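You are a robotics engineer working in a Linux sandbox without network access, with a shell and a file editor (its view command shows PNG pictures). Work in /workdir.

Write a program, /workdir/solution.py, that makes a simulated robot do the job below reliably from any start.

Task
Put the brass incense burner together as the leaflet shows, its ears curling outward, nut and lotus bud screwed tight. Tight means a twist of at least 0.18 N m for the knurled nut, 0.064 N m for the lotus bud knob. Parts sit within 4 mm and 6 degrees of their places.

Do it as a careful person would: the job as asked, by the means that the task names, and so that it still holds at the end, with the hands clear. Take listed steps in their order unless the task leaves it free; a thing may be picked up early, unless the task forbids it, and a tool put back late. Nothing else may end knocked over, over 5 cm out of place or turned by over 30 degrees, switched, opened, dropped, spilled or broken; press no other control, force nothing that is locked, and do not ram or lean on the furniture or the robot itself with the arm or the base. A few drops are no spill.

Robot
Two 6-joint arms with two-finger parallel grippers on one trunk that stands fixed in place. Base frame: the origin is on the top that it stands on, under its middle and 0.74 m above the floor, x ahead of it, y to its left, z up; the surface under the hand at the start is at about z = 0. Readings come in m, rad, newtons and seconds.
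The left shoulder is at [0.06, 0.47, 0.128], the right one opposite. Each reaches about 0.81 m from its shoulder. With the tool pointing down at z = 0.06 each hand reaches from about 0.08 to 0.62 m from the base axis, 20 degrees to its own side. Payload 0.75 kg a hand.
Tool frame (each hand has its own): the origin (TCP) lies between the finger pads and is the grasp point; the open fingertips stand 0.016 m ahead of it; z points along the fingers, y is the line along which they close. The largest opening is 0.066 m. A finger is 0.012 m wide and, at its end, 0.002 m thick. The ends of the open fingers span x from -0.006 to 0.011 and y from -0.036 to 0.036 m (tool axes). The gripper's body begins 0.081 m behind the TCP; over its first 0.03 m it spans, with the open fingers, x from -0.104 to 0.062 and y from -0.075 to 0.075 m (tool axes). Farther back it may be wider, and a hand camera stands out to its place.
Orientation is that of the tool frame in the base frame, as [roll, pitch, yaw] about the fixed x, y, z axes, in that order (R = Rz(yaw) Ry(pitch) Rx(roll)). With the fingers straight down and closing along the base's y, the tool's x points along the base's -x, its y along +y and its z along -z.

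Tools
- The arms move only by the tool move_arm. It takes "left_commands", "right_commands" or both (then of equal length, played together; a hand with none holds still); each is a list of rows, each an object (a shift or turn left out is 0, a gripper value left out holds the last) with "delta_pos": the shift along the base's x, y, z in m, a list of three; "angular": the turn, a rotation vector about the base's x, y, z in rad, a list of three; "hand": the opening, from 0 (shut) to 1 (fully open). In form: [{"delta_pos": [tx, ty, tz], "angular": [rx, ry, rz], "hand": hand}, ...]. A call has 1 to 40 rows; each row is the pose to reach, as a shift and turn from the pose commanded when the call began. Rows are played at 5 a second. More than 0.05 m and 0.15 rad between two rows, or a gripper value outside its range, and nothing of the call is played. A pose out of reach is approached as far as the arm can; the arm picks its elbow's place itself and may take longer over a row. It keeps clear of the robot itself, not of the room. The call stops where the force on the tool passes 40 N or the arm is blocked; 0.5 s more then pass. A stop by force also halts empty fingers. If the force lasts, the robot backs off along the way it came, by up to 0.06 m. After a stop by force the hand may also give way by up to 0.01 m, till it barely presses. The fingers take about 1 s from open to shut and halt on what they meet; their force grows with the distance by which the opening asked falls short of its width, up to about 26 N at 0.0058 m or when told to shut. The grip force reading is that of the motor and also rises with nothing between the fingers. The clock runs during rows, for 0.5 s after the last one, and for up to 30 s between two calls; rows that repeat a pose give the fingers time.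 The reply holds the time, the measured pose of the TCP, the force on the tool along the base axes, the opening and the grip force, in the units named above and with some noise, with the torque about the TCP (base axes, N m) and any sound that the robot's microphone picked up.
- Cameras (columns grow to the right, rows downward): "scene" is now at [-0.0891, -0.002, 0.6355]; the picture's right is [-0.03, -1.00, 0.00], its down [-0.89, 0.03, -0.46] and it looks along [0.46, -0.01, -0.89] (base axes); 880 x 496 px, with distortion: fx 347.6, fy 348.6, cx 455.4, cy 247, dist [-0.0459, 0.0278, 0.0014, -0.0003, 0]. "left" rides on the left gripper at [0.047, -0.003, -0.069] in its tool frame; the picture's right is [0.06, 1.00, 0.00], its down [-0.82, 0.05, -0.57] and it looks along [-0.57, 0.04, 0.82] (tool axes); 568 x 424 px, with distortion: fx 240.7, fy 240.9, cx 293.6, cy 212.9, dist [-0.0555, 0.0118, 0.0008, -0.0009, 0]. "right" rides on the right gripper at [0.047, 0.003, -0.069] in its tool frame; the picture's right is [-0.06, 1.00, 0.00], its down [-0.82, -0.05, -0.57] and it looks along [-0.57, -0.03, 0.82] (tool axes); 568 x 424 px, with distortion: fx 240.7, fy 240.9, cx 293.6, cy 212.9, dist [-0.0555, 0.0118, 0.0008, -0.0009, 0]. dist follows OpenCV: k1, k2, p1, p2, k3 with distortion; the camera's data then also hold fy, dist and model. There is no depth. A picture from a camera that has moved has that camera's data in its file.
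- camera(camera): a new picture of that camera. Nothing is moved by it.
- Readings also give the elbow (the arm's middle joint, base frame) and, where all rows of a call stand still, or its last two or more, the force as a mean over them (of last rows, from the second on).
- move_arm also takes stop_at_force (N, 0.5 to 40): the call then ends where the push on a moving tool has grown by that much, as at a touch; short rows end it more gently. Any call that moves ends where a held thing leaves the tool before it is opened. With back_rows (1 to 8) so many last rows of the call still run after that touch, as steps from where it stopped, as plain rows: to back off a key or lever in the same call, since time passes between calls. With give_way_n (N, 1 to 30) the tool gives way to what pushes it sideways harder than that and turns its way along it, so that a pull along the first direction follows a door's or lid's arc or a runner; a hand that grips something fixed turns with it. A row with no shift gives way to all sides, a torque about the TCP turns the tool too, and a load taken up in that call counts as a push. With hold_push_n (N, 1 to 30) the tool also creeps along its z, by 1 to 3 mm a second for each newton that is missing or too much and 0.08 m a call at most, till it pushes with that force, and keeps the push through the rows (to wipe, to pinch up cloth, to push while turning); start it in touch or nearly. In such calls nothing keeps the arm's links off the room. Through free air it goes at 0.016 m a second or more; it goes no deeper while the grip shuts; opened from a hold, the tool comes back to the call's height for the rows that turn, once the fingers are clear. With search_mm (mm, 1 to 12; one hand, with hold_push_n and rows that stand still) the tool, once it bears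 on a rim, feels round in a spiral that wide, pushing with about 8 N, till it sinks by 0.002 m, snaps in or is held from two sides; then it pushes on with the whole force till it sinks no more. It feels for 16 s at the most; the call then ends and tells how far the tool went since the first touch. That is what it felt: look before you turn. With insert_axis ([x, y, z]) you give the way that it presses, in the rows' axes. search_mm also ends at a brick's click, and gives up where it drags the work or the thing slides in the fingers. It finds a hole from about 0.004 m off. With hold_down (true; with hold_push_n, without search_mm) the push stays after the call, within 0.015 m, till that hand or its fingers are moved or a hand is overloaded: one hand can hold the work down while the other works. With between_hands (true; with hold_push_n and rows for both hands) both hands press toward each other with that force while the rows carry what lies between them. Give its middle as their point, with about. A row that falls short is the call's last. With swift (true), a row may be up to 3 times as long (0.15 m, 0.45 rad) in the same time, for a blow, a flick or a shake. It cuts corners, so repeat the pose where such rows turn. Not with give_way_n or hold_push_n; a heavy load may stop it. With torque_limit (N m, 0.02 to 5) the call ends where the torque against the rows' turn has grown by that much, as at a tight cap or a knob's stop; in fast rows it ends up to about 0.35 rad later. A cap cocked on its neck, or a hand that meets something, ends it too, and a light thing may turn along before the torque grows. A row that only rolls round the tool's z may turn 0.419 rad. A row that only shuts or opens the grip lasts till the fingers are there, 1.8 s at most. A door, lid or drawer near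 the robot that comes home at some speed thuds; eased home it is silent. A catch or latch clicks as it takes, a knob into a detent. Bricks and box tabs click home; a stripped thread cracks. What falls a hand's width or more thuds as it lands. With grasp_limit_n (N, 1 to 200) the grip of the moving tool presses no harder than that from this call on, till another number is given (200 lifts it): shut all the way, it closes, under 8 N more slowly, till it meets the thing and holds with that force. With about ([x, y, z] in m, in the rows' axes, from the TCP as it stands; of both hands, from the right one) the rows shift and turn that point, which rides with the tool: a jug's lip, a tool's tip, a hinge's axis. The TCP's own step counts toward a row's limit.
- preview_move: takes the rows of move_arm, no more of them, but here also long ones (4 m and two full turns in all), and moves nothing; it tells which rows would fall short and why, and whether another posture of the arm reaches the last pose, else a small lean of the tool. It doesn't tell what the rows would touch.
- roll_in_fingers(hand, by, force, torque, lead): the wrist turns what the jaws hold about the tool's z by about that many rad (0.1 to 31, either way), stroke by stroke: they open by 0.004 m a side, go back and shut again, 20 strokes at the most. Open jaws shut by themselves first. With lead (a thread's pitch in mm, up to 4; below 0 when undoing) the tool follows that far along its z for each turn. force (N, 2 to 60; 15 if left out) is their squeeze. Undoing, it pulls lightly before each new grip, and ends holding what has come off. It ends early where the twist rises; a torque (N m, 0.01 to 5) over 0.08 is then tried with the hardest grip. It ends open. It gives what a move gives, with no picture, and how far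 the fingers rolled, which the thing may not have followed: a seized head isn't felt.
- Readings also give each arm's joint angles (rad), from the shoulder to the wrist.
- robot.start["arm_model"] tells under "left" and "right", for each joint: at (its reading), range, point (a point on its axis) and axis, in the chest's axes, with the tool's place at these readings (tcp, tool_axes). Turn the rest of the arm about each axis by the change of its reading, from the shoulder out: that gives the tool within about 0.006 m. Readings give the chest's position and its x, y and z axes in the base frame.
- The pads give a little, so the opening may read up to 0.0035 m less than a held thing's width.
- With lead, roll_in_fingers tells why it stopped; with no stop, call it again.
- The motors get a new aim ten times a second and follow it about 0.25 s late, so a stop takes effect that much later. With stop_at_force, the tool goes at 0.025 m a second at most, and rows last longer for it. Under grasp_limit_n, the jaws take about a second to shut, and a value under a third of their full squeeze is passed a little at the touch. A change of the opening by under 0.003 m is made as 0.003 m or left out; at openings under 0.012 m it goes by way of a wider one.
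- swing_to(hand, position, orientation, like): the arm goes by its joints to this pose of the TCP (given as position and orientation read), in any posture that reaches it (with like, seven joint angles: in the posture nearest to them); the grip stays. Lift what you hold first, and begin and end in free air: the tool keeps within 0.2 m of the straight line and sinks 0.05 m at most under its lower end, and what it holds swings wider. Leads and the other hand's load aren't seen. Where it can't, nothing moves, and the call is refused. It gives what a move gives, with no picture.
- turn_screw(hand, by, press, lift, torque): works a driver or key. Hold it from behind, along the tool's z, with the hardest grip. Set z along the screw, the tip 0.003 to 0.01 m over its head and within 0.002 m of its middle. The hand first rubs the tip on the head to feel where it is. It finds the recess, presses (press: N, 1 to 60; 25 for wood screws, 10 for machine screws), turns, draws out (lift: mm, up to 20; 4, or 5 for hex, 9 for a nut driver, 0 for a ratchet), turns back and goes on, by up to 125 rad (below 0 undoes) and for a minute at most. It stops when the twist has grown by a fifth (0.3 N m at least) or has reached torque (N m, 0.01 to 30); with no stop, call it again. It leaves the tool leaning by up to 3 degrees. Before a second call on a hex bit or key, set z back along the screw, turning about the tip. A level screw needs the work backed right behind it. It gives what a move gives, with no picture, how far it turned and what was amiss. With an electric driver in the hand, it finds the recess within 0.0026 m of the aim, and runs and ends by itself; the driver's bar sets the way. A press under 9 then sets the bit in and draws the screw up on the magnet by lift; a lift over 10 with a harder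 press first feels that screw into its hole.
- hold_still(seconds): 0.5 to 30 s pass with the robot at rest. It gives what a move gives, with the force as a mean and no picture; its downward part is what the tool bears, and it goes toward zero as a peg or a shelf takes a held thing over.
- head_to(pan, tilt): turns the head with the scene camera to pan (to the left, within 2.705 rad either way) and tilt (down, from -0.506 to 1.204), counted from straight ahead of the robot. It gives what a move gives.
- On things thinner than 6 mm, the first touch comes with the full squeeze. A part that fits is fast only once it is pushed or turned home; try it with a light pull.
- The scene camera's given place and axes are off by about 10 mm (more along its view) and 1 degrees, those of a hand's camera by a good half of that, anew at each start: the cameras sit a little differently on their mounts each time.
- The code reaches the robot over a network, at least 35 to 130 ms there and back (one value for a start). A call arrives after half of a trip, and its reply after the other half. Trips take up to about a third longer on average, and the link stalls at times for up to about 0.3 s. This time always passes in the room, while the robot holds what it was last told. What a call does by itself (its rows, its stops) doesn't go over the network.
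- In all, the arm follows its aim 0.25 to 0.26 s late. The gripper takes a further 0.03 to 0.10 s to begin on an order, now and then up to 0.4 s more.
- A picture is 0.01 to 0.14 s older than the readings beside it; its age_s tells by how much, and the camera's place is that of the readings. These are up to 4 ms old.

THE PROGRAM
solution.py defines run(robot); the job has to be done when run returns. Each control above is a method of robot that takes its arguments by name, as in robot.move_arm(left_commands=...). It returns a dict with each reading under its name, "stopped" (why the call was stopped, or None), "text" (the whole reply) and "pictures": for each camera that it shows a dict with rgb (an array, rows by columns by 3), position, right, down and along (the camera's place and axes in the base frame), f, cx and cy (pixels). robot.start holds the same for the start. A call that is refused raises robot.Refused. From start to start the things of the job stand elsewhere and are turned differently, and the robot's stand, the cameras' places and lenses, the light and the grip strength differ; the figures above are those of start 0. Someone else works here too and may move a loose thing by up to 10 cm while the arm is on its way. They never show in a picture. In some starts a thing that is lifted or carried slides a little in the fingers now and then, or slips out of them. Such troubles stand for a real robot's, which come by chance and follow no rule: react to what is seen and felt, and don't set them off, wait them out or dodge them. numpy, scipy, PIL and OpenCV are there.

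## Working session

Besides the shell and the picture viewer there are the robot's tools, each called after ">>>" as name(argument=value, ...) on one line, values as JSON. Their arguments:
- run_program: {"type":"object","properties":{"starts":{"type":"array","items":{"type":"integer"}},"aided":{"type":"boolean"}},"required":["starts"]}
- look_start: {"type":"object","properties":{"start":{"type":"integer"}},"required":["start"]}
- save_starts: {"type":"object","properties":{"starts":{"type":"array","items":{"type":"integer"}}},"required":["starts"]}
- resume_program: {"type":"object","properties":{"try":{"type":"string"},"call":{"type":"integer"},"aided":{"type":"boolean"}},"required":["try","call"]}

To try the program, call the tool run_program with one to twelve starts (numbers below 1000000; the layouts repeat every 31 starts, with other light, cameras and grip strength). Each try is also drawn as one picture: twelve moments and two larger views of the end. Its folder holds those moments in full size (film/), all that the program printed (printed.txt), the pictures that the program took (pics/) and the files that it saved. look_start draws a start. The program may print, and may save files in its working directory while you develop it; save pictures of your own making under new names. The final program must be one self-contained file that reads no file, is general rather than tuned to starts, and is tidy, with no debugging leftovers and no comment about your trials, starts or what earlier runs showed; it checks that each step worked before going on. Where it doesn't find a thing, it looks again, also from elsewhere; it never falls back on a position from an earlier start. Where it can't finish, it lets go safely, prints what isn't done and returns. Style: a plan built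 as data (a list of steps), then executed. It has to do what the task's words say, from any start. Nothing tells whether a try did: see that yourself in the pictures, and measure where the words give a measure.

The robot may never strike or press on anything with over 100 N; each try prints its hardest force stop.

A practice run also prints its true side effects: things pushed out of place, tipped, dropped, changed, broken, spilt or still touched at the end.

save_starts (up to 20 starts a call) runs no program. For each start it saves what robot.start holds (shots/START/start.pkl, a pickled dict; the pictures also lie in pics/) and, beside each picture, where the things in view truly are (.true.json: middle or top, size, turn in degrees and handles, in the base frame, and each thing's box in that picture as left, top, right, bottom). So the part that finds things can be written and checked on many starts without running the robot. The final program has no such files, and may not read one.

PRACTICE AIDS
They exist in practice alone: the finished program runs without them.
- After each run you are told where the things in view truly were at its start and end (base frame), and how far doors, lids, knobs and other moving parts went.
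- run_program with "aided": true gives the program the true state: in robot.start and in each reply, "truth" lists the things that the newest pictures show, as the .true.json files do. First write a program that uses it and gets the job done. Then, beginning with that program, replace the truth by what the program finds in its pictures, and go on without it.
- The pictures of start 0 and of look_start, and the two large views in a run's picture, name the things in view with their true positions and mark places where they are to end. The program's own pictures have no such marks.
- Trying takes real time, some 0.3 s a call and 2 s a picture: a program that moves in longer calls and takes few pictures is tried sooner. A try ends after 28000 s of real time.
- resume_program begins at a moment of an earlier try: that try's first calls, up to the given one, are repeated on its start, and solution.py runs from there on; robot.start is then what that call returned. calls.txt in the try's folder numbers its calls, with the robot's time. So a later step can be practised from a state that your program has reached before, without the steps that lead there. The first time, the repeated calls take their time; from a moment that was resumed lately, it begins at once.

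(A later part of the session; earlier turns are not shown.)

```bash
cd /workdir; cat src/l_main.py; cat src/k_work.py
```

```text
# ---------------------------------------------------------------- the plan

def above(height, yaws=(0,)):
    return [pose(height * MM * UP, about(2, yaw)) for yaw in yaws]


ON_ROD = 60 * MM * UP
IN_BOWL = [side @ pose([SOCKET_RADIUS * MM, 0, 19 * MM]) for side in (np.eye(4), HALF_TURN)]
PLAN = [
    (Work.begin, Step("parts")),
    (Work.set_out, Step("foot")),
    (Work.put_on_bare_foot, Step("stem", "foot", above(24), 56, 1.5, ("foot",))),
    *[(Work.clear_away, Step(part)) for part in ("nut", "bud", "cup", "lid", "neck")],
    (Work.put_on, Step("bowl", "foot", above(60, np.arange(12) * np.pi / 12), 20, 0.4, ("foot", "stem"))),
    (Work.screw, Step("nut", "foot", above(63.5), 16.5, 0.3, ("bowl",), thread=8.5, torque=0.18, push=3)),
    (Work.put_in_socket, Step("first ear", "bowl", IN_BOWL, 20.6, 0.5, ("bowl",), watched=True)),
    (Work.put_in_socket, Step("second ear", "bowl", IN_BOWL, 20.6, 0.5, ("bowl",), watched=True)),
    (Work.put_on, Step("neck", "bowl", above(49.6), 6.4, 1.2, ("bowl",))),
    (Work.put_on, Step("cup", "neck", above(6), 22, 1.0, ("neck",))),
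    (Work.put_on, Step("lid", "neck", above(10.5), 31.5, 1.2, ("neck", "cup"))),
    (Work.screw, Step("bud", "lid", above(61.6), 11.4, 0.3, ("lid",), thread=7, torque=0.064, push=9)),
]
MAY_BE_LEFT_OUT = (Work.set_out, Work.clear_away)


def run(robot):
    work = Work(robot)
    for done, (action, step) in enumerate(PLAN):
        try:
            work.perform(action, step)
        except Trouble as reason:
            if action not in MAY_BE_LEFT_OUT:
                left = [step.part for _, step in PLAN[done:] if step.support]
                print(f"Stopped: {reason}. Not done: {', '.join(left)}.")
                break
    else:
        print("The burner is put together, with nut and bud tight.")
    try:
        work.missing.clear()
        work.perform(Work.finish, None)
    except Trouble as reason:
        print(f"The hands are not clear: {reason}.")

# ---------------------------------------------------------------- doing the work

PECKS = [np.zeros(3)] * 2 + [about(2, 2.4 * k) @ [0.75 * MM * np.sqrt(k), 0, 0] for k in range(1, 16)]
THREAD_PITCH = 1.2 * MM
SCREW_OPENING = 0.038
GIRTH = (0.1, 0.165)


@dataclass
class Step:
    """A part goes on a support: where, how deep it slides in (mm), with what play, and what shows the place.
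    A threaded part also has the length of its thread (mm), the twist that makes it tight, and the push (N)
    that keeps its support from turning along. A flat part, which its own hand sees edge on, is watched by the other."""
    part: str
    support: str = ""
    seats: tuple = ()
    depth: float = 0.0
    play: float = 0.0
    marks: tuple = ()
    thread: float = 0.0
    torque: float = 0.0
    push: int = 0
    watched: bool = False

    @property
    def lift(self):
        return (self.depth + 25) * MM


class Work(World):
    """The skills: choosing the site, taking, setting down, fitting and screwing."""

    def begin(self, _):
        for arm in self.arms:
            arm.restate()
            self.calibrate(arm)
            self.park(arm)
            self.calibrate(arm)
        self.missing = [self.things[name] for name in LARGE_TO_SMALL]
        self.find()
        for arm in self.arms:
            self.take_bearings(arm)

    def take_bearings(self, arm):
        """Learns an arm's errors from a look at the larger things that stand on its side of the table."""
        large = [self.things[name] for name in LARGE_TO_SMALL[:-2]]
        ahead = np.array([0.25, arm.shoulder[1] / 4, 0])
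        large.sort(key=lambda thing: np.linalg.norm(thing.middle - ahead))
        self.go_to_see((ahead + large[0].middle + large[1].middle) / 3 * [1, 1, 0] + 0.1 * UP, [arm])
        self.look(arm, *large[:4])

    # ------------------------------------------------------------ where to build

    def ear_costs(self, bowls):
        """For each pose of the bowl, how hard it is to bring the ears from their stand to both sockets."""
        ear = self.things["first ear"]
        planner = Planner(self.arms, ear, self.obstacles(ear)[0], [])
        costs = planner.direct_costs((bowls[:, None] @ np.array(IN_BOWL)).reshape(-1, 4, 4), 0.045)
        return np.minimum(costs, 15).reshape(-1, 2).sum(1)

    def sites(self):
        """Poses that the foot can be slid to, the present one first, and how hard the work would be at each."""
        foot, bud = self.things["foot"], self.things["bud"]
        loose, here = self.obstacles(foot)[0], foot.frame[:3, 3]
        rays = here + about(2, np.arange(24) * np.pi / 12)[:, None, :, 0] * np.arange(0.02, 0.31, 0.02)[:, None]
        room = np.minimum(np.minimum.accumulate(room_at(rays.reshape(-1, 3), loose).reshape(24, -1), 1), self.inset(rays)) - 0.06
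        spots = np.r_[here[None], rays[room > 0.012]]
        bowls = pose(spots + ON_ROD)[:, None] @ pose(rotation=about(2, np.arange(6) * np.pi / 6))
        costs = self.ear_costs(bowls.reshape(-1, 4, 4)).reshape(len(spots), -1).min(1)
        tops = Planner(self.arms, bud, loose, []).options(pose(spots + 0.18 * UP), 0.03, upright=True)
        costs += 4 * np.minimum(cheapest(tops.state, tops.cost, len(spots)), 10)
        costs += 100 * np.maximum(0.13 - room_at(spots, [column for column in loose if column[3] > 0.2]), 0)
        for name in ("lid", "cup", "neck", "stand"):
            costs += 60 * np.maximum(0.16 - np.linalg.norm((spots - self.things[name].middle)[:, :2], axis=1), 0)
        costs[1:] += tight_cost(room[room > 0.012]) + HOP_COST + 10 * np.linalg.norm(spots[1:] - here, axis=1)
        return pose(spots, foot.frame[:3, :3]), costs

    def set_out(self, _):
        """Slides the foot, which is too heavy to lift, to where the hands can do all the work."""
        foot = self.things["foot"]
        for _ in range(5):
            sites, costs = self.sites()
            planner, better = self.planner(foot), np.argsort(costs)[:min((costs < costs[0]).sum(), 20)]
            moves = [(planner.slide(sites[k]), costs[k]) for k in better]
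            move, cost = min(moves, key=lambda pair: pair[0].cost + pair[1], default=(None, np.inf))
            if move is None or move.cost + cost > costs[0]:
                return
            if any(arm.load for arm in self.arms):
                self.empty_hands()
            else:
                self.slide(foot, move)

    def slide(self, thing, move):
        arm, shift = move.arm, (move.end - move.start)[:3, 3]
        self.close_on(thing, move)
        start = arm.frame
        try:
            arm.line(shifted(start, shift), 0.008, free=False)
        finally:
            thing.lay(shifted(thing.frame, (arm.frame - start)[:3, 3] * [1, 1, 0]), 3, 10)
        arm.ease()
        arm.open_to(move.grip.opening)
        arm.line(shifted(arm.frame, 0.06 * UP), 0.01, free=False)
        self.see(arm, thing)

    def waiting_places(self, thing):
        """Where a small part may wait: standing if it can, and near the arm that will screw it on."""
        frames, costs = self.planner(thing).rests()
        shoulder = min((arm.shoulder for arm in self.arms), key=lambda at: np.linalg.norm(at - self.things["foot"].middle))
        reach = np.linalg.norm((frames[:, :3, 3] - shoulder)[:, :2], axis=1)
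        return frames, costs + 2 * HOP_COST * (frames[:, 2, 2] < 0.9) + 1.5 * HOP_COST * ramp(reach, 0.48, 0.54)

    def is_hemmed_in(self, thing):
        """Whether the burner, once it has its ears, will keep the hands from a loose part."""
        x, y, _ = self.things["foot"].middle
        if thing in self.look_alikes:
            return np.linalg.norm(thing.middle[:2] - (x, y)) < ELBOW_ROOM - 0.02
        now, later = (Planner(self.arms, thing, ROBOT_COLUMNS, burner).starts().cost.min(initial=99) for burner in ([], [(x, y, *GIRTH)]))
        return later > now + 12

    def clear_away(self, step):
        """A part that lies close to the foot is moved off while the hand can still get at it."""
        thing = self.things[step.part]
        if thing.grip or self.is_hemmed_in(thing):
            self.carry(thing, lambda: self.waiting_places(thing), lambda move: self.set_down(thing, move.end))

    # ------------------------------------------------------------ taking and setting down

    def carry(self, thing, goals, finish, **manner):
        """Brings a thing to one of the goals, by way of the table where it has to change grips."""
        for _ in range(5):
            if not thing.grip:
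                self.empty_hands()
                self.take_stock()
                if not thing.inspected:
                    self.inspect(thing)
                self.take(thing, self.planner(thing).choose(*goals(), **manner))
            move = self.planner(thing).choose(*goals(), **manner)
            self.take_turn(move.arm)
            if move.final:
                return finish(move)
            self.set_down(thing, move.end)
        raise Trouble(f"the {thing.name} does not get to its place")

    def reach_for(self, arm, thing, held, opening, marks):
        """Brings the open hand down round a thing by sight. The marks are what has to stay in view."""
        self.take_turn(arm)
        hovers = [backed_off(thing.frame @ held, distance) for distance in (0.06, 0.05, BACK_OFF)]
        self.travel(arm, next((tool for tool in hovers if within_limits(arm.backward(tool))), hovers[-1]), opening)
        self.see(arm, *marks)
        for distance in (0.035, 0.018):
            arm.settle(backed_off(thing.frame @ held, distance), 2.5 * MM)
            self.see(arm, marks[-1], least=FAINT_FIT)
        arm.settle(thing.frame @ held, 1.5 * MM, 0.008)
        self.look(arm, marks[-1])
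        if gap(arm.frame, thing.frame @ held)[0] > 2 * MM:
            arm.settle(thing.frame @ held, 1.5 * MM, 0.008)

    def close_on(self, thing, move):
        """Grips a thing where it is. Returns the tool's pose in the thing's frame."""
        arm, grip = move.arm, move.grip
        held = inverse(thing.frame) @ move.start @ grip.frame
        thing.failed.append((arm, thing.frame @ held))
        self.reach_for(arm, thing, held, grip.opening, [thing.parent, thing] if thing.parent else [thing])
        arm.open_to(0, grasp_limit_n=200)
        if not -0.005 < arm.width - grip.width < 0.004 or arm.width < 0.3 * grip.width:
            arm.open_to(grip.opening)
            raise self.lose(thing)
        return held

    def take(self, thing, move):
        arm, holder = move.arm, thing.parent
        held = self.close_on(thing, move)
        thing.hollows = [(holder, thing.local)] if holder else []
        self.attach(arm, thing, move.grip, held)
        if holder is self.things["stand"]:
            self.draw_out(arm, thing, holder)
        else:
            arm.line(shifted(arm.frame, 0.035 * UP), 0.008, free=False)
        arm.unsettle(0.5)
        self.check_load(arm)

    def draw_out(self, arm, ear, stand):
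        """Leans an ear inward while lifting it: leaning outward it wedges in the light stand and takes that along."""
        start, tenon, axis = arm.frame, place(ear.frame, 10 * MM * UP), ear.frame[:3, 1]
        for lean in (0.05, 0.09, 0.13, 0.16):
            tool = turned(start, -lean * axis, tenon)
            arm.line(tool, 0.008, free=False)
            arm.line(shifted(tool, 0.033 * UP), 0.004, free=False)
            view = arm.view()
            stays, rides = (Fit(view, stand.shape, frame, spread(4, 3), ear.solid).run(4).quality
                            for frame in (stand.frame, arm.frame @ inverse(tool) @ stand.frame))
            if rides < max(stays, GOOD_FIT):
                return
        arm.line(start, 0.008, free=False)
        self.let_go(arm)
        ear.put(stand, inverse(stand.frame) @ ear.frame, ear.freedom)
        raise Trouble(f"the {ear.name} sticks in its stand")

    def attach(self, arm, thing, grip, held):
        """The closing fingers centre the thing and square it up; along the pads it stays as it was."""
        nominal, actual = inverse(held), inverse(arm.frame) @ thing.frame
        local = turned(nominal, turn_vector(actual[:3, :3] @ nominal[:3, :3].T) * [0, 1, 0], np.zeros(3))
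        local = shifted(local, (place(actual, held[:3, 3]) - place(local, held[:3, 3])) * [1, 0, 1])
        thing.put(arm, local, spread([1.2, 0.4, 1.2], [1.5, 2, 1.5]))
        thing.grip, arm.load = Grip(inverse(local), arm.width, grip.opening, 0), thing

    def has_slipped_out(self, arm):
        return arm.width < arm.load.grip.width - max(0.25 * arm.load.grip.width, 1.5 * MM)

    def check_load(self, arm, *marks):
        """Makes sure that the thing is still in the hand, and sees how it sits there. Returns the marks seen."""
        thing = arm.load
        if self.has_slipped_out(arm):
            raise Trouble(f"the {thing.name} has slipped out")
        seen = self.look(arm, thing, *marks)
        return [mark for mark in marks if mark in seen]

    def detach(self, arm):
        thing, frame = arm.load, arm.load.frame
        thing.grip = arm.load = None
        thing.lay(frame, 3, 5)
        return thing

    def lower(self, arm, aim, height, lowest, firm=(0, 0)):
        """Lowers the load stride by stride till it is borne or has reached the lowest height; between the two
        firm heights it is pushed on through some friction. Returns the height reached."""
        level = top = height
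        while height > lowest + 0.1 * MM:
            before, sliding = level, firm[0] < level < firm[1]
            height = max(height - (0.007 if sliding else 0.0035), lowest)
            arm.line(shifted(aim, height * UP), 0.003, free=False)
            level = (arm.frame - aim)[2, 3]
            lag, push = (0.011, 26) if firm[0] < level < firm[1] else (0.003, 16)
            if min(level, top - MM) > height + lag or arm.reply[arm.side + "_wrist_force"][2] > push and before - level < 0.002:
                break
        return level

    def let_go(self, arm):
        opening = arm.load.grip.opening
        arm.ease()
        arm.open_to(min(arm.width + 0.008, opening))
        arm.open_to(opening)
        self.detach(arm)

    def withdraw(self, arm):
        arm.line(backed_off(arm.frame), 0.01, free=False)
        arm.unsettle(0.7)

    def set_down(self, thing, frame):
        arm = thing.parent
        self.travel(arm, shifted(frame, 0.035 * UP) @ inverse(thing.local))
        self.check_load(arm)
        aim = frame @ inverse(thing.local)
        arm.settle(shifted(aim, 0.012 * UP), 3 * MM)
        self.lower(arm, aim, 0.012, -0.016)
        self.let_go(arm)
        thing.lay(shifted(frame, (thing.frame - frame)[:3, 3] * [1, 1, 0]), 3, 4)
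        self.withdraw(arm)
        thing.failed.clear()
        if all(abs(frame[2, 2] - rest[2, 2]) > 0.01 for rest in thing.kind.rests):
            raise self.lose(thing)
        self.see(arm, thing)

    def empty_hands(self):
        """Lays down what is held: in a way that it can rest in or, where the grip allows none, as it hangs."""
        for thing in [arm.load for arm in self.arms if arm.load]:
            planner = self.planner(thing)
            move = planner.choose(*planner.rests(grounded(thing.shape, thing.frame[:3, :3])))
            self.take_turn(move.arm)
            self.set_down(thing, move.end)

    # ------------------------------------------------------------ fitting a part

    def seats(self, step):
        """The poses that the part may end in, and what speaks against each."""
        support, part = self.things[step.support], self.things[step.part]
        frames = support.frame @ np.array(step.seats)
        if step.part == "bowl":
            return frames, self.ear_costs(frames)
        if part.kind is KINDS["ear"]:
            taken = [min(np.linalg.norm(other.frame[:3, 3] - frame[:3, 3]) for other in self.known() if other is not part) < 0.01
                     for frame in frames]
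            near = np.linalg.norm(frames[:, :3, 3] - self.things["stand"].middle, axis=1)
            return frames, np.where(taken, np.inf, 50 * (near.max() - near))
        return frames, np.zeros(len(frames))

    def put_on(self, step):
        thing = self.things[step.part]
        if not thing.seated:
            self.carry(thing, lambda: self.seats(step), lambda move: self.fit_in(step, move),
                       lift=step.lift, on_burner=True, upright=bool(step.thread))

    def put_on_bare_foot(self, step):
        """The foot can be slid only while it is bare, so this is the last time to see to its place."""
        if not self.things[step.part].seated:
            self.set_out(step)
        self.put_on(step)

    def put_in_socket(self, step):
        if not self.things[step.part].seated:
            self.find_sockets()
        self.put_on(step)

    def vantage(self, arm, hover, marks):
        """A pose beside the hovering one from which the load hides the marks least, and the way back is free."""
        offsets = np.array([0 * UP] + [about(2, angle) @ [radius, 0, rise] for radius in (0.03, 0.06, 0.09)
                                       for rise in (0, 0.015, 0.03) for angle in np.arange(8) * np.pi / 4])
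        tools = shifted(hover, np.array([offsets * [share, share, 1] for share in (1, 0.5, 0)]))
        loose, burner = self.obstacles()
        postures = arm.backward(tools)
        room = np.minimum(arm_clearance(arm, postures, arm.width, loose + burner),
                          clearance(place(tools @ arm.load.local, arm.load.shape.corners), loose + burner))
        shown = np.array([self.shows(arm, tool, marks) for tool in tools[0]])
        costs = (0.3 * (posture_cost(postures) + tight_cost(room + 0.005)).max(0) - 6 * np.sqrt(shown / (shown.max() + 1))
                 + 20 * np.linalg.norm(offsets, axis=1))
        return tools[0, costs.argmin()]

    def feel_tip(self, arm, support, aim):
        """Rests a threaded part's rim on the tip of its screw: that tells how deep in the hand it sits."""
        thing, beside = arm.load, shifted(aim, 6.5 * MM * aim[:3, 1])
        arm.settle(shifted(beside, 0.008 * UP), 1.5 * MM)
        height = self.lower(arm, beside, 0.008, -0.012)
        if abs(height) < 0.007:
            self.belief.loosen(thing.slot, spread([0.5, 0, 1.5], 0))
            slope = thing.slope(thing.frame[:3, 3]) - support.slope(thing.frame[:3, 3])
            self.belief.update(slope[2:3], np.array([-height]), np.eye(1) * (0.4 * MM) ** 2)
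        arm.line(shifted(arm.frame, 0.008 * UP), 0.004, free=False)

    def fit_in(self, step, move):
        thing, support, arm = self.things[step.part], self.things[step.support], move.arm
        marks, depth = [self.things[name] for name in step.marks], step.depth * MM
        seat = inverse(support.frame) @ move.end
        home = (step.thread + min(0.6 * (step.depth - step.thread), 5)) * MM

        def aim(height=0.0):
            return shifted(support.frame @ seat, height * UP) @ inverse(thing.local)

        def check():
            """Looks at part and place. Tells whether the part was seen."""
            if not watcher or self.has_slipped_out(arm):
                self.check_load(arm, *marks)
                return True
            self.belief.loosen(thing.slot, spread([1.5, 0, 1.5], [0, 2.5, 0]))
            self.look(arm, *marks)
            return thing in self.look(watcher, *marks, thing, stuff="brass")

        def is_home():
            if watcher:
                check()
            return not watcher or gap(thing.frame, support.frame @ seat)[0] < home + MM

        self.travel(arm, self.vantage(arm, aim(step.lift), marks))
        thing.hollows = [(support, shifted(seat, step.thread * MM * UP))]
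        if not self.check_load(arm, *marks):
            raise self.lose(support.root)
        over = aim(depth + 0.015)
        arm.line(shifted(over, max((arm.frame - over)[2, 3], 0) * UP))
        arm.settle(over, 2 * MM)
        watcher = step.watched and self.post_watcher(arm, shifted(support.frame @ seat, depth * UP))
        sightings = [check()]
        if step.thread:
            self.feel_tip(arm, support, aim(depth))
        for offset in PECKS:
            posture = arm.backward(aim())
            if not within_limits(posture) or arm_clearance(arm, posture, arm.width, *self.obstacles()) < 0:
                raise Trouble(f"the {thing.name} has swung round in the fingers")
            arm.settle(shifted(aim(depth + 0.005), offset), 0.7 * MM)
            sightings.append(check())
            if not any(sightings[-2:]):
                raise Trouble(f"the {thing.name} does not sit in the hand as it should")
            target = shifted(aim(), offset)
            if gap(arm.frame, shifted(target, (depth + 0.005) * UP))[0] > 1.5 * MM:
                arm.settle(shifted(target, (depth + 0.005) * UP), 0.7 * MM)
            height = self.lower(arm, target, depth + 0.005, (step.thread - 8) * MM, (home, depth - 0.004))
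            if height < (step.thread - 5.5) * MM:
                raise self.lose(support.root)
            if height < home and is_home():
                break
            arm.line(shifted(arm.frame, (depth + 0.005 - height) * UP), 0.005, free=False)
        else:
            raise Trouble(f"the {thing.name} does not go in")
        if step.thread:
            self.detach(arm)
            thing.put(support, shifted(seat, step.thread * MM * UP), spread([0.2, 0.2, 1], [0.3, 0.3, 0]))
            thing.seated = True
            self.stroke(arm, step, self.sweep(arm)[1], 3)
            return
        self.let_go(arm)
        thing.put(support, seat, spread([step.play, step.play, 0.3], [0.4, 0.4, 3]))
        thing.seated = True
        self.withdraw(arm)
        seen = self.look(watcher or arm, *marks, thing, stuff="brass" if watcher else "parts")
        self.take_turn(arm)
        if thing not in seen:
            raise self.lose(thing)

    # ------------------------------------------------------------ screwing

    def sweep(self, arm):
        """The wrist angles between which the hand can turn freely where it is."""
        angles = np.arange(-2.7, 2.71, 0.15)
        postures = arm.posture + np.outer(angles - arm.posture[5], np.eye(6)[5])
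        blocked = angles[arm_clearance(arm, postures, SCREW_OPENING, *self.obstacles()) < 0.008]
        return (max(blocked[blocked < arm.posture[5] - 0.15] + 0.15, default=-2.7),
                min(blocked[blocked > arm.posture[5] + 0.15] - 0.15, default=2.7))

    def stroke(self, arm, step, to, push, row=0.4, limit=None):
        """Presses on a gripped part, turns it along its thread and lets go. Tells whether it met the torque limit."""
        thing, start, width = self.things[step.part], arm.reading[5], arm.width
        pressing = {"hold_push_n": push} if push else {}
        if push:
            arm.send([arm.command] * (2 + push), **pressing)
        arm.twist(to, row, torque_limit=limit or 0.04 + 0.4 * step.torque, **pressing)
        met = "torque" in (arm.reply["stopped"] or "") and abs(arm.width - width) < 1.8 * MM
        thing.local = shifted(thing.local, -THREAD_PITCH * UP * (arm.reading[5] - start) / (2 * np.pi))
        arm.restate()
        arm.open_to(SCREW_OPENING)
        return met

    def regrip(self, arm, step, angle, squeeze):
        """Turns the open hand back, looks, and takes the part again. Returns how far it still stands out."""
        thing, marks = self.things[step.part], [self.things[name] for name in step.marks]
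        arm.twist(angle)
        self.belief.loosen(thing.root.slot, spread([1, 1, 0], [0, 0, 5]))
        self.belief.loosen(thing.slot, spread([0, 0, 0.7], 0))
        self.look(arm, *marks, thing)
        tool = thing.parent.frame @ pose(thing.local[:3, 3]) @ thing.kind.grips[0].frame
        tool = tool @ pose(rotation=about(2, heading(inverse(tool) @ arm.frame)))
        if np.linalg.norm((arm.frame - tool)[:3, 3] * [1, 1, 0.4]) > 1.2 * MM:
            arm.settle(tool, 1.2 * MM)
            arm.ease()
        arm.open_to(0, grasp_limit_n=squeeze)
        if abs(arm.width - thing.kind.grips[0].width) > 0.005:
            thing.seated = False
            raise self.lose(thing)
        return (thing.local - step.seats[0])[2, 3]

    def hand_on(self, step):
        """The arm whose open hand is round a threaded part; one is brought there if need be."""
        thing = self.things[step.part]
        for arm in self.arms:
            if np.linalg.norm(arm.frame[:3, 3] - thing.middle) < 0.025:
                return arm
        planner = self.planner(thing)
        ways = planner.options(thing.frame[None], on_burner=True, upright=True)
        if not len(ways.cost):
            raise Trouble(f"no hand gets at the {thing.name}")
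        arm, grip = planner.holds[ways.hold[ways.cost.argmin()]]
        held = inverse(thing.frame) @ ways.frame[ways.cost.argmin()] @ grip.frame
        self.reach_for(arm, thing, held, SCREW_OPENING, [self.things[step.marks[0]]])
        return arm

    def screw(self, step):
        """Puts a part on its thread, runs it down with long strokes and tightens it."""
        self.put_on(step)
        arm = self.hand_on(step)
        low, high = self.sweep(arm)
        push, squeeze = (3, 200) if step.push > 3 else (0, 16)
        spare = 2
        for _ in range(24):
            gap_left = self.regrip(arm, step, low, squeeze)
            met = self.stroke(arm, step, high, push)
            spare -= gap_left < 0.7 * MM
            if met and gap_left < 2.5 * MM or spare < 0:
                if self.tighten(arm, step, max(low, min(high - 0.9, -0.5))):
                    return self.withdraw(arm)
                spare = 1
        raise Trouble(f"the {step.part} does not get tight")

    def tighten(self, arm, step, angle):
        """Twists with the hardest grip, pressing so that what lies below holds still, till the twist is met twice."""
        met = 0
        for share in (1, 1, 0.85, 0.7, 0.7):
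            self.regrip(arm, step, angle, 200)
            met += self.stroke(arm, step, angle + 0.8, step.push, 0.025, share * (1.5 * step.torque + 0.05))
            if met == 2:
                return True
        return False

    # ------------------------------------------------------------ when something goes wrong

    def back_out(self):
        """Frees both hands, upward, and notes what they have lost."""
        for arm in self.arms:
            arm.ease()
            if arm.load and self.has_slipped_out(arm):
                thing = self.detach(arm)
                thing.local = shifted(thing.local, -thing.solid.corners[:, 2].min() * UP)
                self.lose(thing)
            if not arm.load:
                arm.open_to(max(arm.width, SCREW_OPENING))
            if not self.is_parked(arm):
                rises = [shifted(arm.frame, rise * UP) for rise in (0.07, 0.05, 0.03, 0)]
                arm.line(next((tool for tool in rises if within_limits(arm.backward(tool))), arm.frame), 0.01, free=False)
            arm.restate()

    def perform(self, action, step):
        """Does one step, and after a mishap gets its bearings and tries again."""
        trouble, searches = None, 0
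        for attempt in range(10):
            try:
                if trouble:
                    self.back_out()
                    searches += 1
                    self.find()
                    searches = 0
                if attempt % 3 == 2:
                    self.empty_hands()
                return action(self, step)
            except (Trouble, self.robot.Refused) as reason:
                trouble = reason
            if searches == 2:
                break
        raise Trouble(str(trouble))

    def finish(self, _):
        """Puts down whatever is still held, and takes both hands away."""
        self.back_out()
        self.empty_hands()
        for arm in self.arms:
            self.park(arm)
```

>>> run_program(starts=[140,141,142,143,144,145,146,147,148,149,150,151])

```text
start 140: the program ran to its end; ended at 980 s after 639 calls; force stops 0; side effects: none; picture: runs/032_start140/film.png
truly, at the start (base frame, m): burner foot middle [0.262, 0.074, 0.04], turned 178.0 degrees; burner stem middle [0.28, 0.224, 0.018], turned 87.0 degrees; burner bowl middle [0.316, -0.149, 0.028], turned 123.0 degrees; burner ear middle [0.279, -0.306, 0.05], turned 70.0 degrees; burner ear middle [0.251, -0.379, 0.05], turned -110.0 degrees; burner neck middle [0.028, 0.258, 0.014], turned -86.0 degrees; copper ash cup middle [0.197, 0.421, 0.018], turned 48.0 degrees; burner lid middle [0.117, -0.115, 0.037], turned 180.0 degrees; knurled nut middle [0.178, 0.31, 0.013], turned 175.0 degrees; lotus bud knob middle [0.205, 0.191, 0.013], turned 123.0 degrees; ear stand middle [0.265, -0.342, 0.014], turned 70.0 degrees
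truly, at the end (base frame, m): burner foot middle [0.213, 0.026, 0.04], turned -176.0 degrees; burner bowl middle [0.213, 0.027, 0.088], turned 152.0 degrees; burner ear middle [0.14, 0.067, 0.122], turned 152.0 degrees; burner ear middle [0.287, -0.013, 0.122], turned -28.0 degrees; burner neck middle [0.214, 0.026, 0.123], turned -62.0 degrees; burner lid middle [0.215, 0.027, 0.156], turned 33.0 degrees; lotus bud knob middle [0.215, 0.027, 0.203], turned -129.0 degrees; ear stand middle [0.267, -0.341, 0.014], turned 70.0 degrees
The burner is put together, with nut and bud tight.

start 141: the program ran to its end; ended at 863 s after 566 calls; force stops 0; side effects: none; picture: runs/032_start141/film.png
truly, at the start (base frame, m): burner foot middle [0.321, 0.061, 0.04], turned -138.0 degrees; burner stem middle [0.101, -0.073, 0.018], turned -123.0 degrees; burner bowl middle [0.126, 0.269, 0.028], turned -29.0 degrees; burner ear middle [0.335, 0.384, 0.05], turned -90.0 degrees; burner ear middle [0.335, 0.462, 0.05], turned 90.0 degrees; burner neck middle [0.371, -0.141, 0.014], turned -38.0 degrees; copper ash cup middle [0.207, -0.192, 0.018], turned 60.0 degrees; burner lid middle [0.393, 0.231, 0.037], turned -130.0 degrees; knurled nut middle [0.292, -0.382, 0.013], turned 152.0 degrees; lotus bud knob middle [0.098, 0.066, 0.013], turned -54.0 degrees; ear stand middle [0.335, 0.423, 0.014], turned -90.0 degrees; leaflet middle [0.626, -0.008, 0.133], turned -93.0 degrees
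truly, at the end (base frame, m): burner foot middle [0.329, 0.136, 0.04], turned -141.0 degrees; burner bowl middle [0.33, 0.135, 0.088], turned 20.0 degrees; burner ear middle [0.409, 0.163, 0.122], turned 20.0 degrees; burner ear middle [0.251, 0.108, 0.122], turned -160.0 degrees; burner neck middle [0.331, 0.135, 0.123], turned 120.0 degrees; burner lid middle [0.332, 0.135, 0.156], turned 134.0 degrees; lotus bud knob middle [0.332, 0.135, 0.203], turned 23.0 degrees; ear stand middle [0.337, 0.422, 0.014], turned -90.0 degrees
The burner is put together, with nut and bud tight.

start 142: the program ran to its end; ended at 1020 s after 672 calls; force stops 0; side effects: none; picture: runs/032_start142/film.png
truly, at the start (base frame, m): burner foot middle [0.25, 0.107, 0.04], turned -56.0 degrees; burner stem middle [0.206, -0.069, 0.018], turned -27.0 degrees; burner bowl middle [-0.005, 0.196, 0.028], turned -105.0 degrees; burner ear middle [0.298, 0.438, 0.05], turned -84.0 degrees; burner ear middle [0.291, 0.516, 0.05], turned 96.0 degrees; burner neck middle [0.358, -0.209, 0.014], turned -28.0 degrees; copper ash cup middle [0.186, -0.286, 0.018], turned -19.0 degrees; burner lid middle [0.406, 0.255, 0.037], turned 115.0 degrees; knurled nut middle [0.094, -0.019, 0.013], turned -54.0 degrees; lotus bud knob middle [0.298, 0.265, 0.013], turned -171.0 degrees; ear stand middle [0.294, 0.477, 0.014], turned -84.0 degrees; leaflet middle [0.593, 0.155, 0.133], turned -84.0 degrees
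truly, at the end (base frame, m): burner foot middle [0.249, 0.106, 0.04], turned -57.0 degrees; burner bowl middle [0.249, 0.107, 0.088], turned -139.0 degrees; burner ear middle [0.314, 0.161, 0.122], turned 41.0 degrees; burner ear middle [0.185, 0.053, 0.122], turned -139.0 degrees; burner neck middle [0.251, 0.106, 0.123], turned -147.0 degrees; burner lid middle [0.253, 0.106, 0.156], turned 63.0 degrees; lotus bud knob middle [0.253, 0.106, 0.203], turned 159.0 degrees; ear stand middle [0.294, 0.479, 0.014], turned -83.0 degrees; leaflet middle [0.593, 0.155, 0.133], turned -84.0 degrees
The burner is put together, with nut and bud tight.

start 143: the program ran to its end; ended at 1619 s after 1019 calls; force stops 0; side effects: none; picture: runs/032_start143/film.png
truly, at the start (base frame, m): burner foot middle [0.272, 0.042, 0.04], turned -91.0 degrees; burner stem middle [0.102, 0.091, 0.018], turned -57.0 degrees; burner bowl middle [0.414, 0.224, 0.028], turned -148.0 degrees; burner ear middle [0.167, 0.334, 0.05], turned -111.0 degrees; burner ear middle [0.196, 0.407, 0.05], turned 69.0 degrees; burner neck middle [0.432, -0.184, 0.014], turned 167.0 degrees; copper ash cup middle [0.086, -0.261, 0.018], turned -175.0 degrees; burner lid middle [0.35, 0.412, 0.037], turned 12.0 degrees; knurled nut middle [0.242, -0.073, 0.013], turned -31.0 degrees; lotus bud knob middle [0.195, 0.152, 0.013], turned -100.0 degrees; ear stand middle [0.182, 0.371, 0.014], turned -111.0 degrees; leaflet middle [0.652, 0.057, 0.133], turned -87.0 degrees
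truly, at the end (base frame, m): burner foot middle [0.271, 0.041, 0.04], turned -93.0 degrees; burner bowl middle [0.271, 0.041, 0.088], turned -166.0 degrees; burner ear middle [0.352, 0.061, 0.122], turned 14.0 degrees; burner ear middle [0.19, 0.021, 0.122], turned -166.0 degrees; burner neck middle [0.272, 0.042, 0.123], turned -166.0 degrees; burner lid middle [0.273, 0.042, 0.156], turned 147.0 degrees; lotus bud knob middle [0.273, 0.042, 0.203], turned 108.0 degrees; ear stand middle [0.184, 0.367, 0.014], turned -109.0 degrees
The burner is put together, with nut and bud tight.

start 144: the program ran to its end; ended at 1140 s after 729 calls; force stops 0; side effects: none; picture: runs/032_start144/film.png
truly, at the start (base frame, m): burner foot middle [0.145, 0.008, 0.04], turned 172.0 degrees; burner stem middle [0.285, -0.056, 0.018], turned -154.0 degrees; burner bowl middle [0.006, 0.208, 0.028], turned 26.0 degrees; burner ear middle [0.295, 0.32, 0.05], turned -112.0 degrees; burner ear middle [0.325, 0.392, 0.05], turned 68.0 degrees; burner neck middle [0.205, -0.198, 0.014], turned -109.0 degrees; copper ash cup middle [0.36, -0.373, 0.018], turned 57.0 degrees; burner lid middle [0.311, 0.119, 0.037], turned -75.0 degrees; knurled nut middle [0.336, -0.173, 0.013], turned -155.0 degrees; lotus bud knob middle [0.324, 0.026, 0.013], turned 19.0 degrees; leaflet middle [0.542, 0.066, 0.133], turned -107.0 degrees; ear stand middle [0.31, 0.356, 0.014], turned -112.0 degrees
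truly, at the end (base frame, m): burner foot middle [0.167, 0.021, 0.04], turned 167.0 degrees; burner bowl middle [0.167, 0.021, 0.088], turned 72.0 degrees; burner ear middle [0.194, 0.101, 0.122], turned 72.0 degrees; burner ear middle [0.14, -0.058, 0.122], turned -108.0 degrees; burner neck middle [0.166, 0.022, 0.123], turned -8.0 degrees; burner lid middle [0.167, 0.023, 0.156], turned 69.0 degrees; lotus bud knob middle [0.167, 0.023, 0.203], turned 62.0 degrees; ear stand middle [0.31, 0.355, 0.014], turned -109.0 degrees
The burner is put together, with nut and bud tight.

start 145: the program ran to its end; ended at 1024 s after 668 calls; force stops 0; side effects: none; picture: runs/032_start145/film.png
truly, at the start (base frame, m): burner foot middle [0.147, 0.104, 0.04], turned -72.0 degrees; burner stem middle [0.165, -0.137, 0.018], turned -155.0 degrees; burner bowl middle [0.316, -0.072, 0.028], turned -14.0 degrees; burner ear middle [0.267, -0.325, 0.05], turned 68.0 degrees; burner ear middle [0.237, -0.397, 0.05], turned -112.0 degrees; burner neck middle [0.077, 0.307, 0.014], turned -20.0 degrees; copper ash cup middle [0.226, 0.409, 0.018], turned -105.0 degrees; burner lid middle [-0.003, -0.192, 0.037], turned -31.0 degrees; knurled nut middle [0.416, 0.238, 0.013], turned 27.0 degrees; lotus bud knob middle [0.306, 0.057, 0.013], turned -69.0 degrees; ear stand middle [0.252, -0.361, 0.014], turned 68.0 degrees
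truly, at the end (base frame, m): burner foot middle [0.17, 0.03, 0.04], turned -82.0 degrees; burner bowl middle [0.17, 0.031, 0.088], turned -48.0 degrees; burner ear middle [0.114, 0.093, 0.122], turned 132.0 degrees; burner ear middle [0.226, -0.031, 0.122], turned -48.0 degrees; burner neck middle [0.171, 0.031, 0.123], turned 50.0 degrees; burner lid middle [0.172, 0.031, 0.156], turned -138.0 degrees; lotus bud knob middle [0.172, 0.031, 0.203], turned -1.0 degrees; ear stand middle [0.251, -0.361, 0.014], turned 65.0 degrees
The burner is put together, with nut and bud tight.

start 146: the program ran to its end; ended at 919 s after 609 calls; force stops 0; side effects: none; picture: runs/032_start146/film.png
truly, at the start (base frame, m): burner foot middle [0.273, -0.109, 0.04], turned 173.0 degrees; burner stem middle [0.154, -0.122, 0.018], turned 1.0 degrees; burner bowl middle [0.351, 0.142, 0.028], turned -115.0 degrees; burner ear middle [0.218, 0.287, 0.05], turned -95.0 degrees; burner ear middle [0.226, 0.365, 0.05], turned 85.0 degrees; burner neck middle [0.27, -0.418, 0.014], turned -177.0 degrees; copper ash cup middle [0.097, -0.287, 0.018], turned 145.0 degrees; burner lid middle [0.449, -0.25, 0.037], turned 47.0 degrees; knurled nut middle [0.283, -0.257, 0.013], turned 157.0 degrees; lotus bud knob middle [0.178, 0.15, 0.013], turned 21.0 degrees; leaflet middle [0.636, -0.057, 0.133], turned -93.0 degrees; ear stand middle [0.222, 0.326, 0.014], turned -95.0 degrees
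truly, at the end (base frame, m): burner foot middle [0.193, 0.018, 0.04], turned 154.0 degrees; burner bowl middle [0.193, 0.018, 0.088], turned -141.0 degrees; burner ear middle [0.258, 0.071, 0.122], turned 39.0 degrees; burner ear middle [0.128, -0.034, 0.122], turned -141.0 degrees; burner neck middle [0.193, 0.019, 0.123], turned 175.0 degrees; burner lid middle [0.193, 0.018, 0.156], turned -53.0 degrees; lotus bud knob middle [0.193, 0.018, 0.203], turned 142.0 degrees; ear stand middle [0.226, 0.323, 0.014], turned -92.0 degrees
The burner is put together, with nut and bud tight.

start 147: the program ran to its end; ended at 1042 s after 669 calls; force stops 0; side effects: none; picture: runs/032_start147/film.png
truly, at the start (base frame, m): burner foot middle [0.282, 0.13, 0.04], turned 7.0 degrees; burner stem middle [0.121, 0.246, 0.018], turned 78.0 degrees; burner bowl middle [-0.001, -0.271, 0.028], turned -45.0 degrees; burner ear middle [0.211, -0.317, 0.05], turned 120.0 degrees; burner ear middle [0.249, -0.385, 0.05], turned -60.0 degrees; burner neck middle [-0.002, 0.251, 0.014], turned -73.0 degrees; copper ash cup middle [0.285, 0.442, 0.018], turned 85.0 degrees; burner lid middle [-0.046, -0.111, 0.037], turned -179.0 degrees; knurled nut middle [0.258, 0.28, 0.013], turned -169.0 degrees; lotus bud knob middle [0.236, -0.062, 0.013], turned 179.0 degrees; ear stand middle [0.23, -0.351, 0.014], turned 120.0 degrees
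truly, at the end (base frame, m): burner foot middle [0.19, 0.046, 0.04], turned 20.0 degrees; burner bowl middle [0.19, 0.046, 0.088], turned -144.0 degrees; burner ear middle [0.258, 0.095, 0.122], turned 36.0 degrees; burner ear middle [0.121, -0.002, 0.122], turned -144.0 degrees; burner neck middle [0.189, 0.047, 0.123], turned -60.0 degrees; copper ash cup middle [0.189, 0.047, 0.133], turned 13.0 degrees; burner lid middle [0.188, 0.047, 0.156], turned 167.0 degrees; lotus bud knob middle [0.235, -0.027, 0.013], turned 93.0 degrees; ear stand middle [0.225, -0.351, 0.014], turned 121.0 degrees
Stopped: no way to bring the bud to its place. Not done: bud.

start 148: the program ran to its end; ended at 1194 s after 745 calls; force stops 4, the hardest at 53 N; side effects: none; picture: runs/032_start148/film.png
truly, at the start (base frame, m): burner foot middle [0.204, 0.022, 0.04], turned -97.0 degrees; burner stem middle [0.381, -0.131, 0.018], turned 28.0 degrees; burner bowl middle [0.414, 0.363, 0.028], turned 39.0 degrees; burner ear middle [0.201, 0.422, 0.05], turned -107.0 degrees; burner ear middle [0.225, 0.497, 0.05], turned 73.0 degrees; burner neck middle [0.112, -0.307, 0.014], turned 142.0 degrees; copper ash cup middle [0.283, -0.277, 0.018], turned -81.0 degrees; burner lid middle [0.252, 0.284, 0.037], turned 80.0 degrees; knurled nut middle [0.24, 0.164, 0.013], turned 116.0 degrees; lotus bud knob middle [0.337, 0.1, 0.013], turned 89.0 degrees; ear stand middle [0.213, 0.459, 0.014], turned -107.0 degrees
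truly, at the end (base frame, m): burner foot middle [0.203, 0.022, 0.04], turned -98.0 degrees; burner bowl middle [0.203, 0.022, 0.088], turned 41.0 degrees; burner ear middle [0.267, 0.077, 0.122], turned 41.0 degrees; burner ear middle [0.14, -0.033, 0.122], turned -139.0 degrees; burner neck middle [0.116, -0.309, 0.014], turned 143.0 degrees; copper ash cup middle [0.283, -0.277, 0.018], turned -81.0 degrees; burner lid middle [0.252, 0.284, 0.037], turned 80.0 degrees; knurled nut middle [0.203, 0.022, 0.083], turned -63.0 degrees; lotus bud knob middle [0.342, 0.174, 0.021], turned -133.0 degrees; ear stand middle [0.215, 0.459, 0.014], turned -108.0 degrees
Stopped: the neck is not where it was. Not done: neck, cup, lid, bud.

start 149: the program ran to its end; ended at 991 s after 675 calls; force stops 0; side effects: none; picture: runs/032_start149/film.png
truly, at the start (base frame, m): burner foot middle [0.152, -0.016, 0.04], turned -34.0 degrees; burner stem middle [0.157, -0.28, 0.018], turned -100.0 degrees; burner bowl middle [0.25, 0.181, 0.028], turned 171.0 degrees; burner ear middle [0.181, 0.332, 0.05], turned -122.0 degrees; burner ear middle [0.223, 0.397, 0.05], turned 58.0 degrees; burner neck middle [0.364, -0.19, 0.014], turned 170.0 degrees; copper ash cup middle [0.425, -0.371, 0.018], turned -86.0 degrees; burner lid middle [0.409, 0.161, 0.037], turned 128.0 degrees; knurled nut middle [0.18, -0.173, 0.013], turned -159.0 degrees; lotus bud knob middle [0.31, -0.296, 0.013], turned 30.0 degrees; leaflet middle [0.581, -0.08, 0.133], turned -90.0 degrees; ear stand middle [0.202, 0.364, 0.014], turned -122.0 degrees
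truly, at the end (base frame, m): burner foot middle [0.152, -0.015, 0.04], turned -34.0 degrees; burner bowl middle [0.152, -0.015, 0.088], turned 78.0 degrees; burner ear middle [0.17, 0.067, 0.122], turned 78.0 degrees; burner ear middle [0.134, -0.097, 0.122], turned -102.0 degrees; burner neck middle [0.152, -0.014, 0.123], turned -175.0 degrees; burner lid middle [0.151, -0.013, 0.156], turned 50.0 degrees; lotus bud knob middle [0.151, -0.013, 0.203], turned 113.0 degrees; ear stand middle [0.204, 0.362, 0.014], turned -121.0 degrees
The burner is put together, with nut and bud tight.

start 150: the program ran to its end; ended at 1051 s after 668 calls; force stops 0; side effects: none; picture: runs/032_start150/film.png
truly, at the start (base frame, m): burner foot middle [0.243, 0.058, 0.04], turned 179.0 degrees; burner stem middle [0.165, 0.214, 0.018], turned 98.0 degrees; burner bowl middle [0.057, -0.152, 0.028], turned 30.0 degrees; burner ear middle [0.236, -0.26, 0.05], turned 96.0 degrees; burner ear middle [0.243, -0.338, 0.05], turned -84.0 degrees; burner neck middle [0.033, 0.165, 0.014], turned 147.0 degrees; copper ash cup middle [0.224, 0.42, 0.018], turned 135.0 degrees; burner lid middle [0.314, -0.124, 0.037], turned -129.0 degrees; knurled nut middle [0.221, 0.287, 0.013], turned -72.0 degrees; lotus bud knob middle [0.204, -0.07, 0.013], turned 107.0 degrees; ear stand middle [0.239, -0.299, 0.014], turned 96.0 degrees
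truly, at the end (base frame, m): burner foot middle [0.24, 0.058, 0.04], turned 176.0 degrees; burner bowl middle [0.24, 0.058, 0.088], turned 41.0 degrees; burner ear middle [0.304, 0.112, 0.122], turned 41.0 degrees; burner ear middle [0.176, 0.004, 0.122], turned -139.0 degrees; burner neck middle [0.24, 0.057, 0.123], turned 135.0 degrees; burner lid middle [0.24, 0.056, 0.156], turned 76.0 degrees; lotus bud knob middle [0.24, 0.056, 0.203], turned 146.0 degrees; ear stand middle [0.243, -0.296, 0.014], turned 95.0 degrees
The burner is put together, with nut and bud tight.

start 151: the program ran to its end; ended at 541 s after 265 calls; force stops 0; side effects: none; picture: runs/032_start151/film.png
truly, at the start (base frame, m): burner foot middle [0.2, -0.065, 0.04], turned -171.0 degrees; burner stem middle [0.186, -0.2, 0.018], turned 176.0 degrees; burner bowl middle [0.124, 0.155, 0.028], turned 67.0 degrees; burner ear middle [0.251, 0.294, 0.05], turned -75.0 degrees; burner ear middle [0.233, 0.37, 0.05], turned 105.0 degrees; burner neck middle [0.416, -0.205, 0.014], turned 129.0 degrees; copper ash cup middle [0.271, -0.245, 0.018], turned 66.0 degrees; burner lid middle [0.363, 0.147, 0.037], turned 22.0 degrees; knurled nut middle [0.274, -0.347, 0.013], turned -32.0 degrees; lotus bud knob middle [0.366, -0.337, 0.013], turned -154.0 degrees; ear stand middle [0.242, 0.332, 0.014], turned -75.0 degrees; leaflet middle [0.629, 0.025, 0.133], turned -90.0 degrees
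truly, at the end (base frame, m): burner foot middle [0.2, -0.065, 0.04], turned -171.0 degrees; burner stem middle [0.2, -0.065, 0.042], turned -107.0 degrees; burner bowl middle [0.071, 0.202, 0.028], turned 43.0 degrees; burner ear middle [0.251, 0.294, 0.05], turned -75.0 degrees; burner ear middle [0.233, 0.37, 0.05], turned 105.0 degrees; burner neck middle [0.416, -0.205, 0.014], turned 129.0 degrees; copper ash cup middle [0.271, -0.245, 0.018], turned 66.0 degrees; burner lid middle [0.363, 0.147, 0.037], turned 22.0 degrees; knurled nut middle [0.274, -0.347, 0.013], turned -32.0 degrees; lotus bud knob middle [0.366, -0.337, 0.013], turned -154.0 degrees; ear stand middle [0.242, 0.332, 0.014], turned -75.0 degrees
Stopped: the foot is not where it was. Not done: bowl, nut, first ear, second ear, neck, cup, lid, bud.
```

```bash
cd /workdir; ls runs | tail -14; ls runs/032_start147 runs/032_start147/pics | head -30; cat runs/032_start151/printed.txt; wc -l runs/032_start151/calls.txt; cat tools/log.sh; cat tools/pics.py; cat tools/mk.sh
```

```text
031_start120
031_start137
032_start140
032_start141
032_start142
032_start143
032_start144
032_start145
032_start146
032_start147
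032_start148
032_start149
032_start150
032_start151
runs/032_start147:
calls.txt
film
film.png
pics
printed.txt
solution.py

runs/032_start147/pics:
000_left.json
000_left.png
000_right.json
000_right.png
000_scene.json
000_scene.png
002_left.json
002_left.png
004_left.json
004_left.png
006_right.json
006_right.png
034_left.json
034_left.png
035_left.json
035_left.png
037_right.json
037_right.png
041_right.json
041_right.png
042_scene.json
Stopped: the foot is not where it was. Not done: bowl, nut, first ear, second ear, neck, cup, lid, bud.
265 runs/032_start151/calls.txt
#!/bin/sh
# log.sh run from to [grep -v pattern]
awk -v a=$2 -v b=$3 '/^\[[0-9]+ /{n=substr($1,2)+0} n>=a&&n<=b' $(ls -d /workdir/runs/$1* | head -1)/printed.txt | grep -v "${4:-^$}" | sed 's/  */ /g; s/\[ /[/g' | cut -c1-190
# pics.py run:call ... -> /tmp/o.png
from lib import *
ims=[];cache={}
for a in sys.argv[1:]:
    run,c=a.split(':'); c=int(c); D=cache.setdefault(run,None) or load(run); cache[run]=D
    while D['log'][c][0]!='camera': c+=1
    r=D['log'][c][2]; im=pic_of(r)['rgb']; im=(im if 'scene' in r['pictures'] else im[::-1,::-1]).copy()
    im=cv2.resize(im,(500,374)); cv2.putText(im,'%s %d'%(run,c),(5,20),0,.6,(255,255,255),2); ims.append(im)
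    print(a,c,[(o['centre'],o['tilt'],o['yaw']) for o in r.get('truth',[]) if o['name'].endswith('ear')])
while len(ims)%3: ims.append(ims[0]*0)
cv2.imwrite('/tmp/o.png',np.vstack([np.hstack(ims[i:i+3]) for i in range(0,len(ims),3)])[...,::-1])
#!/bin/sh
cd /workdir; cat src/[a-y]_*.py tools/devrig.py $1 > solution.py; python -m py_compile solution.py
```

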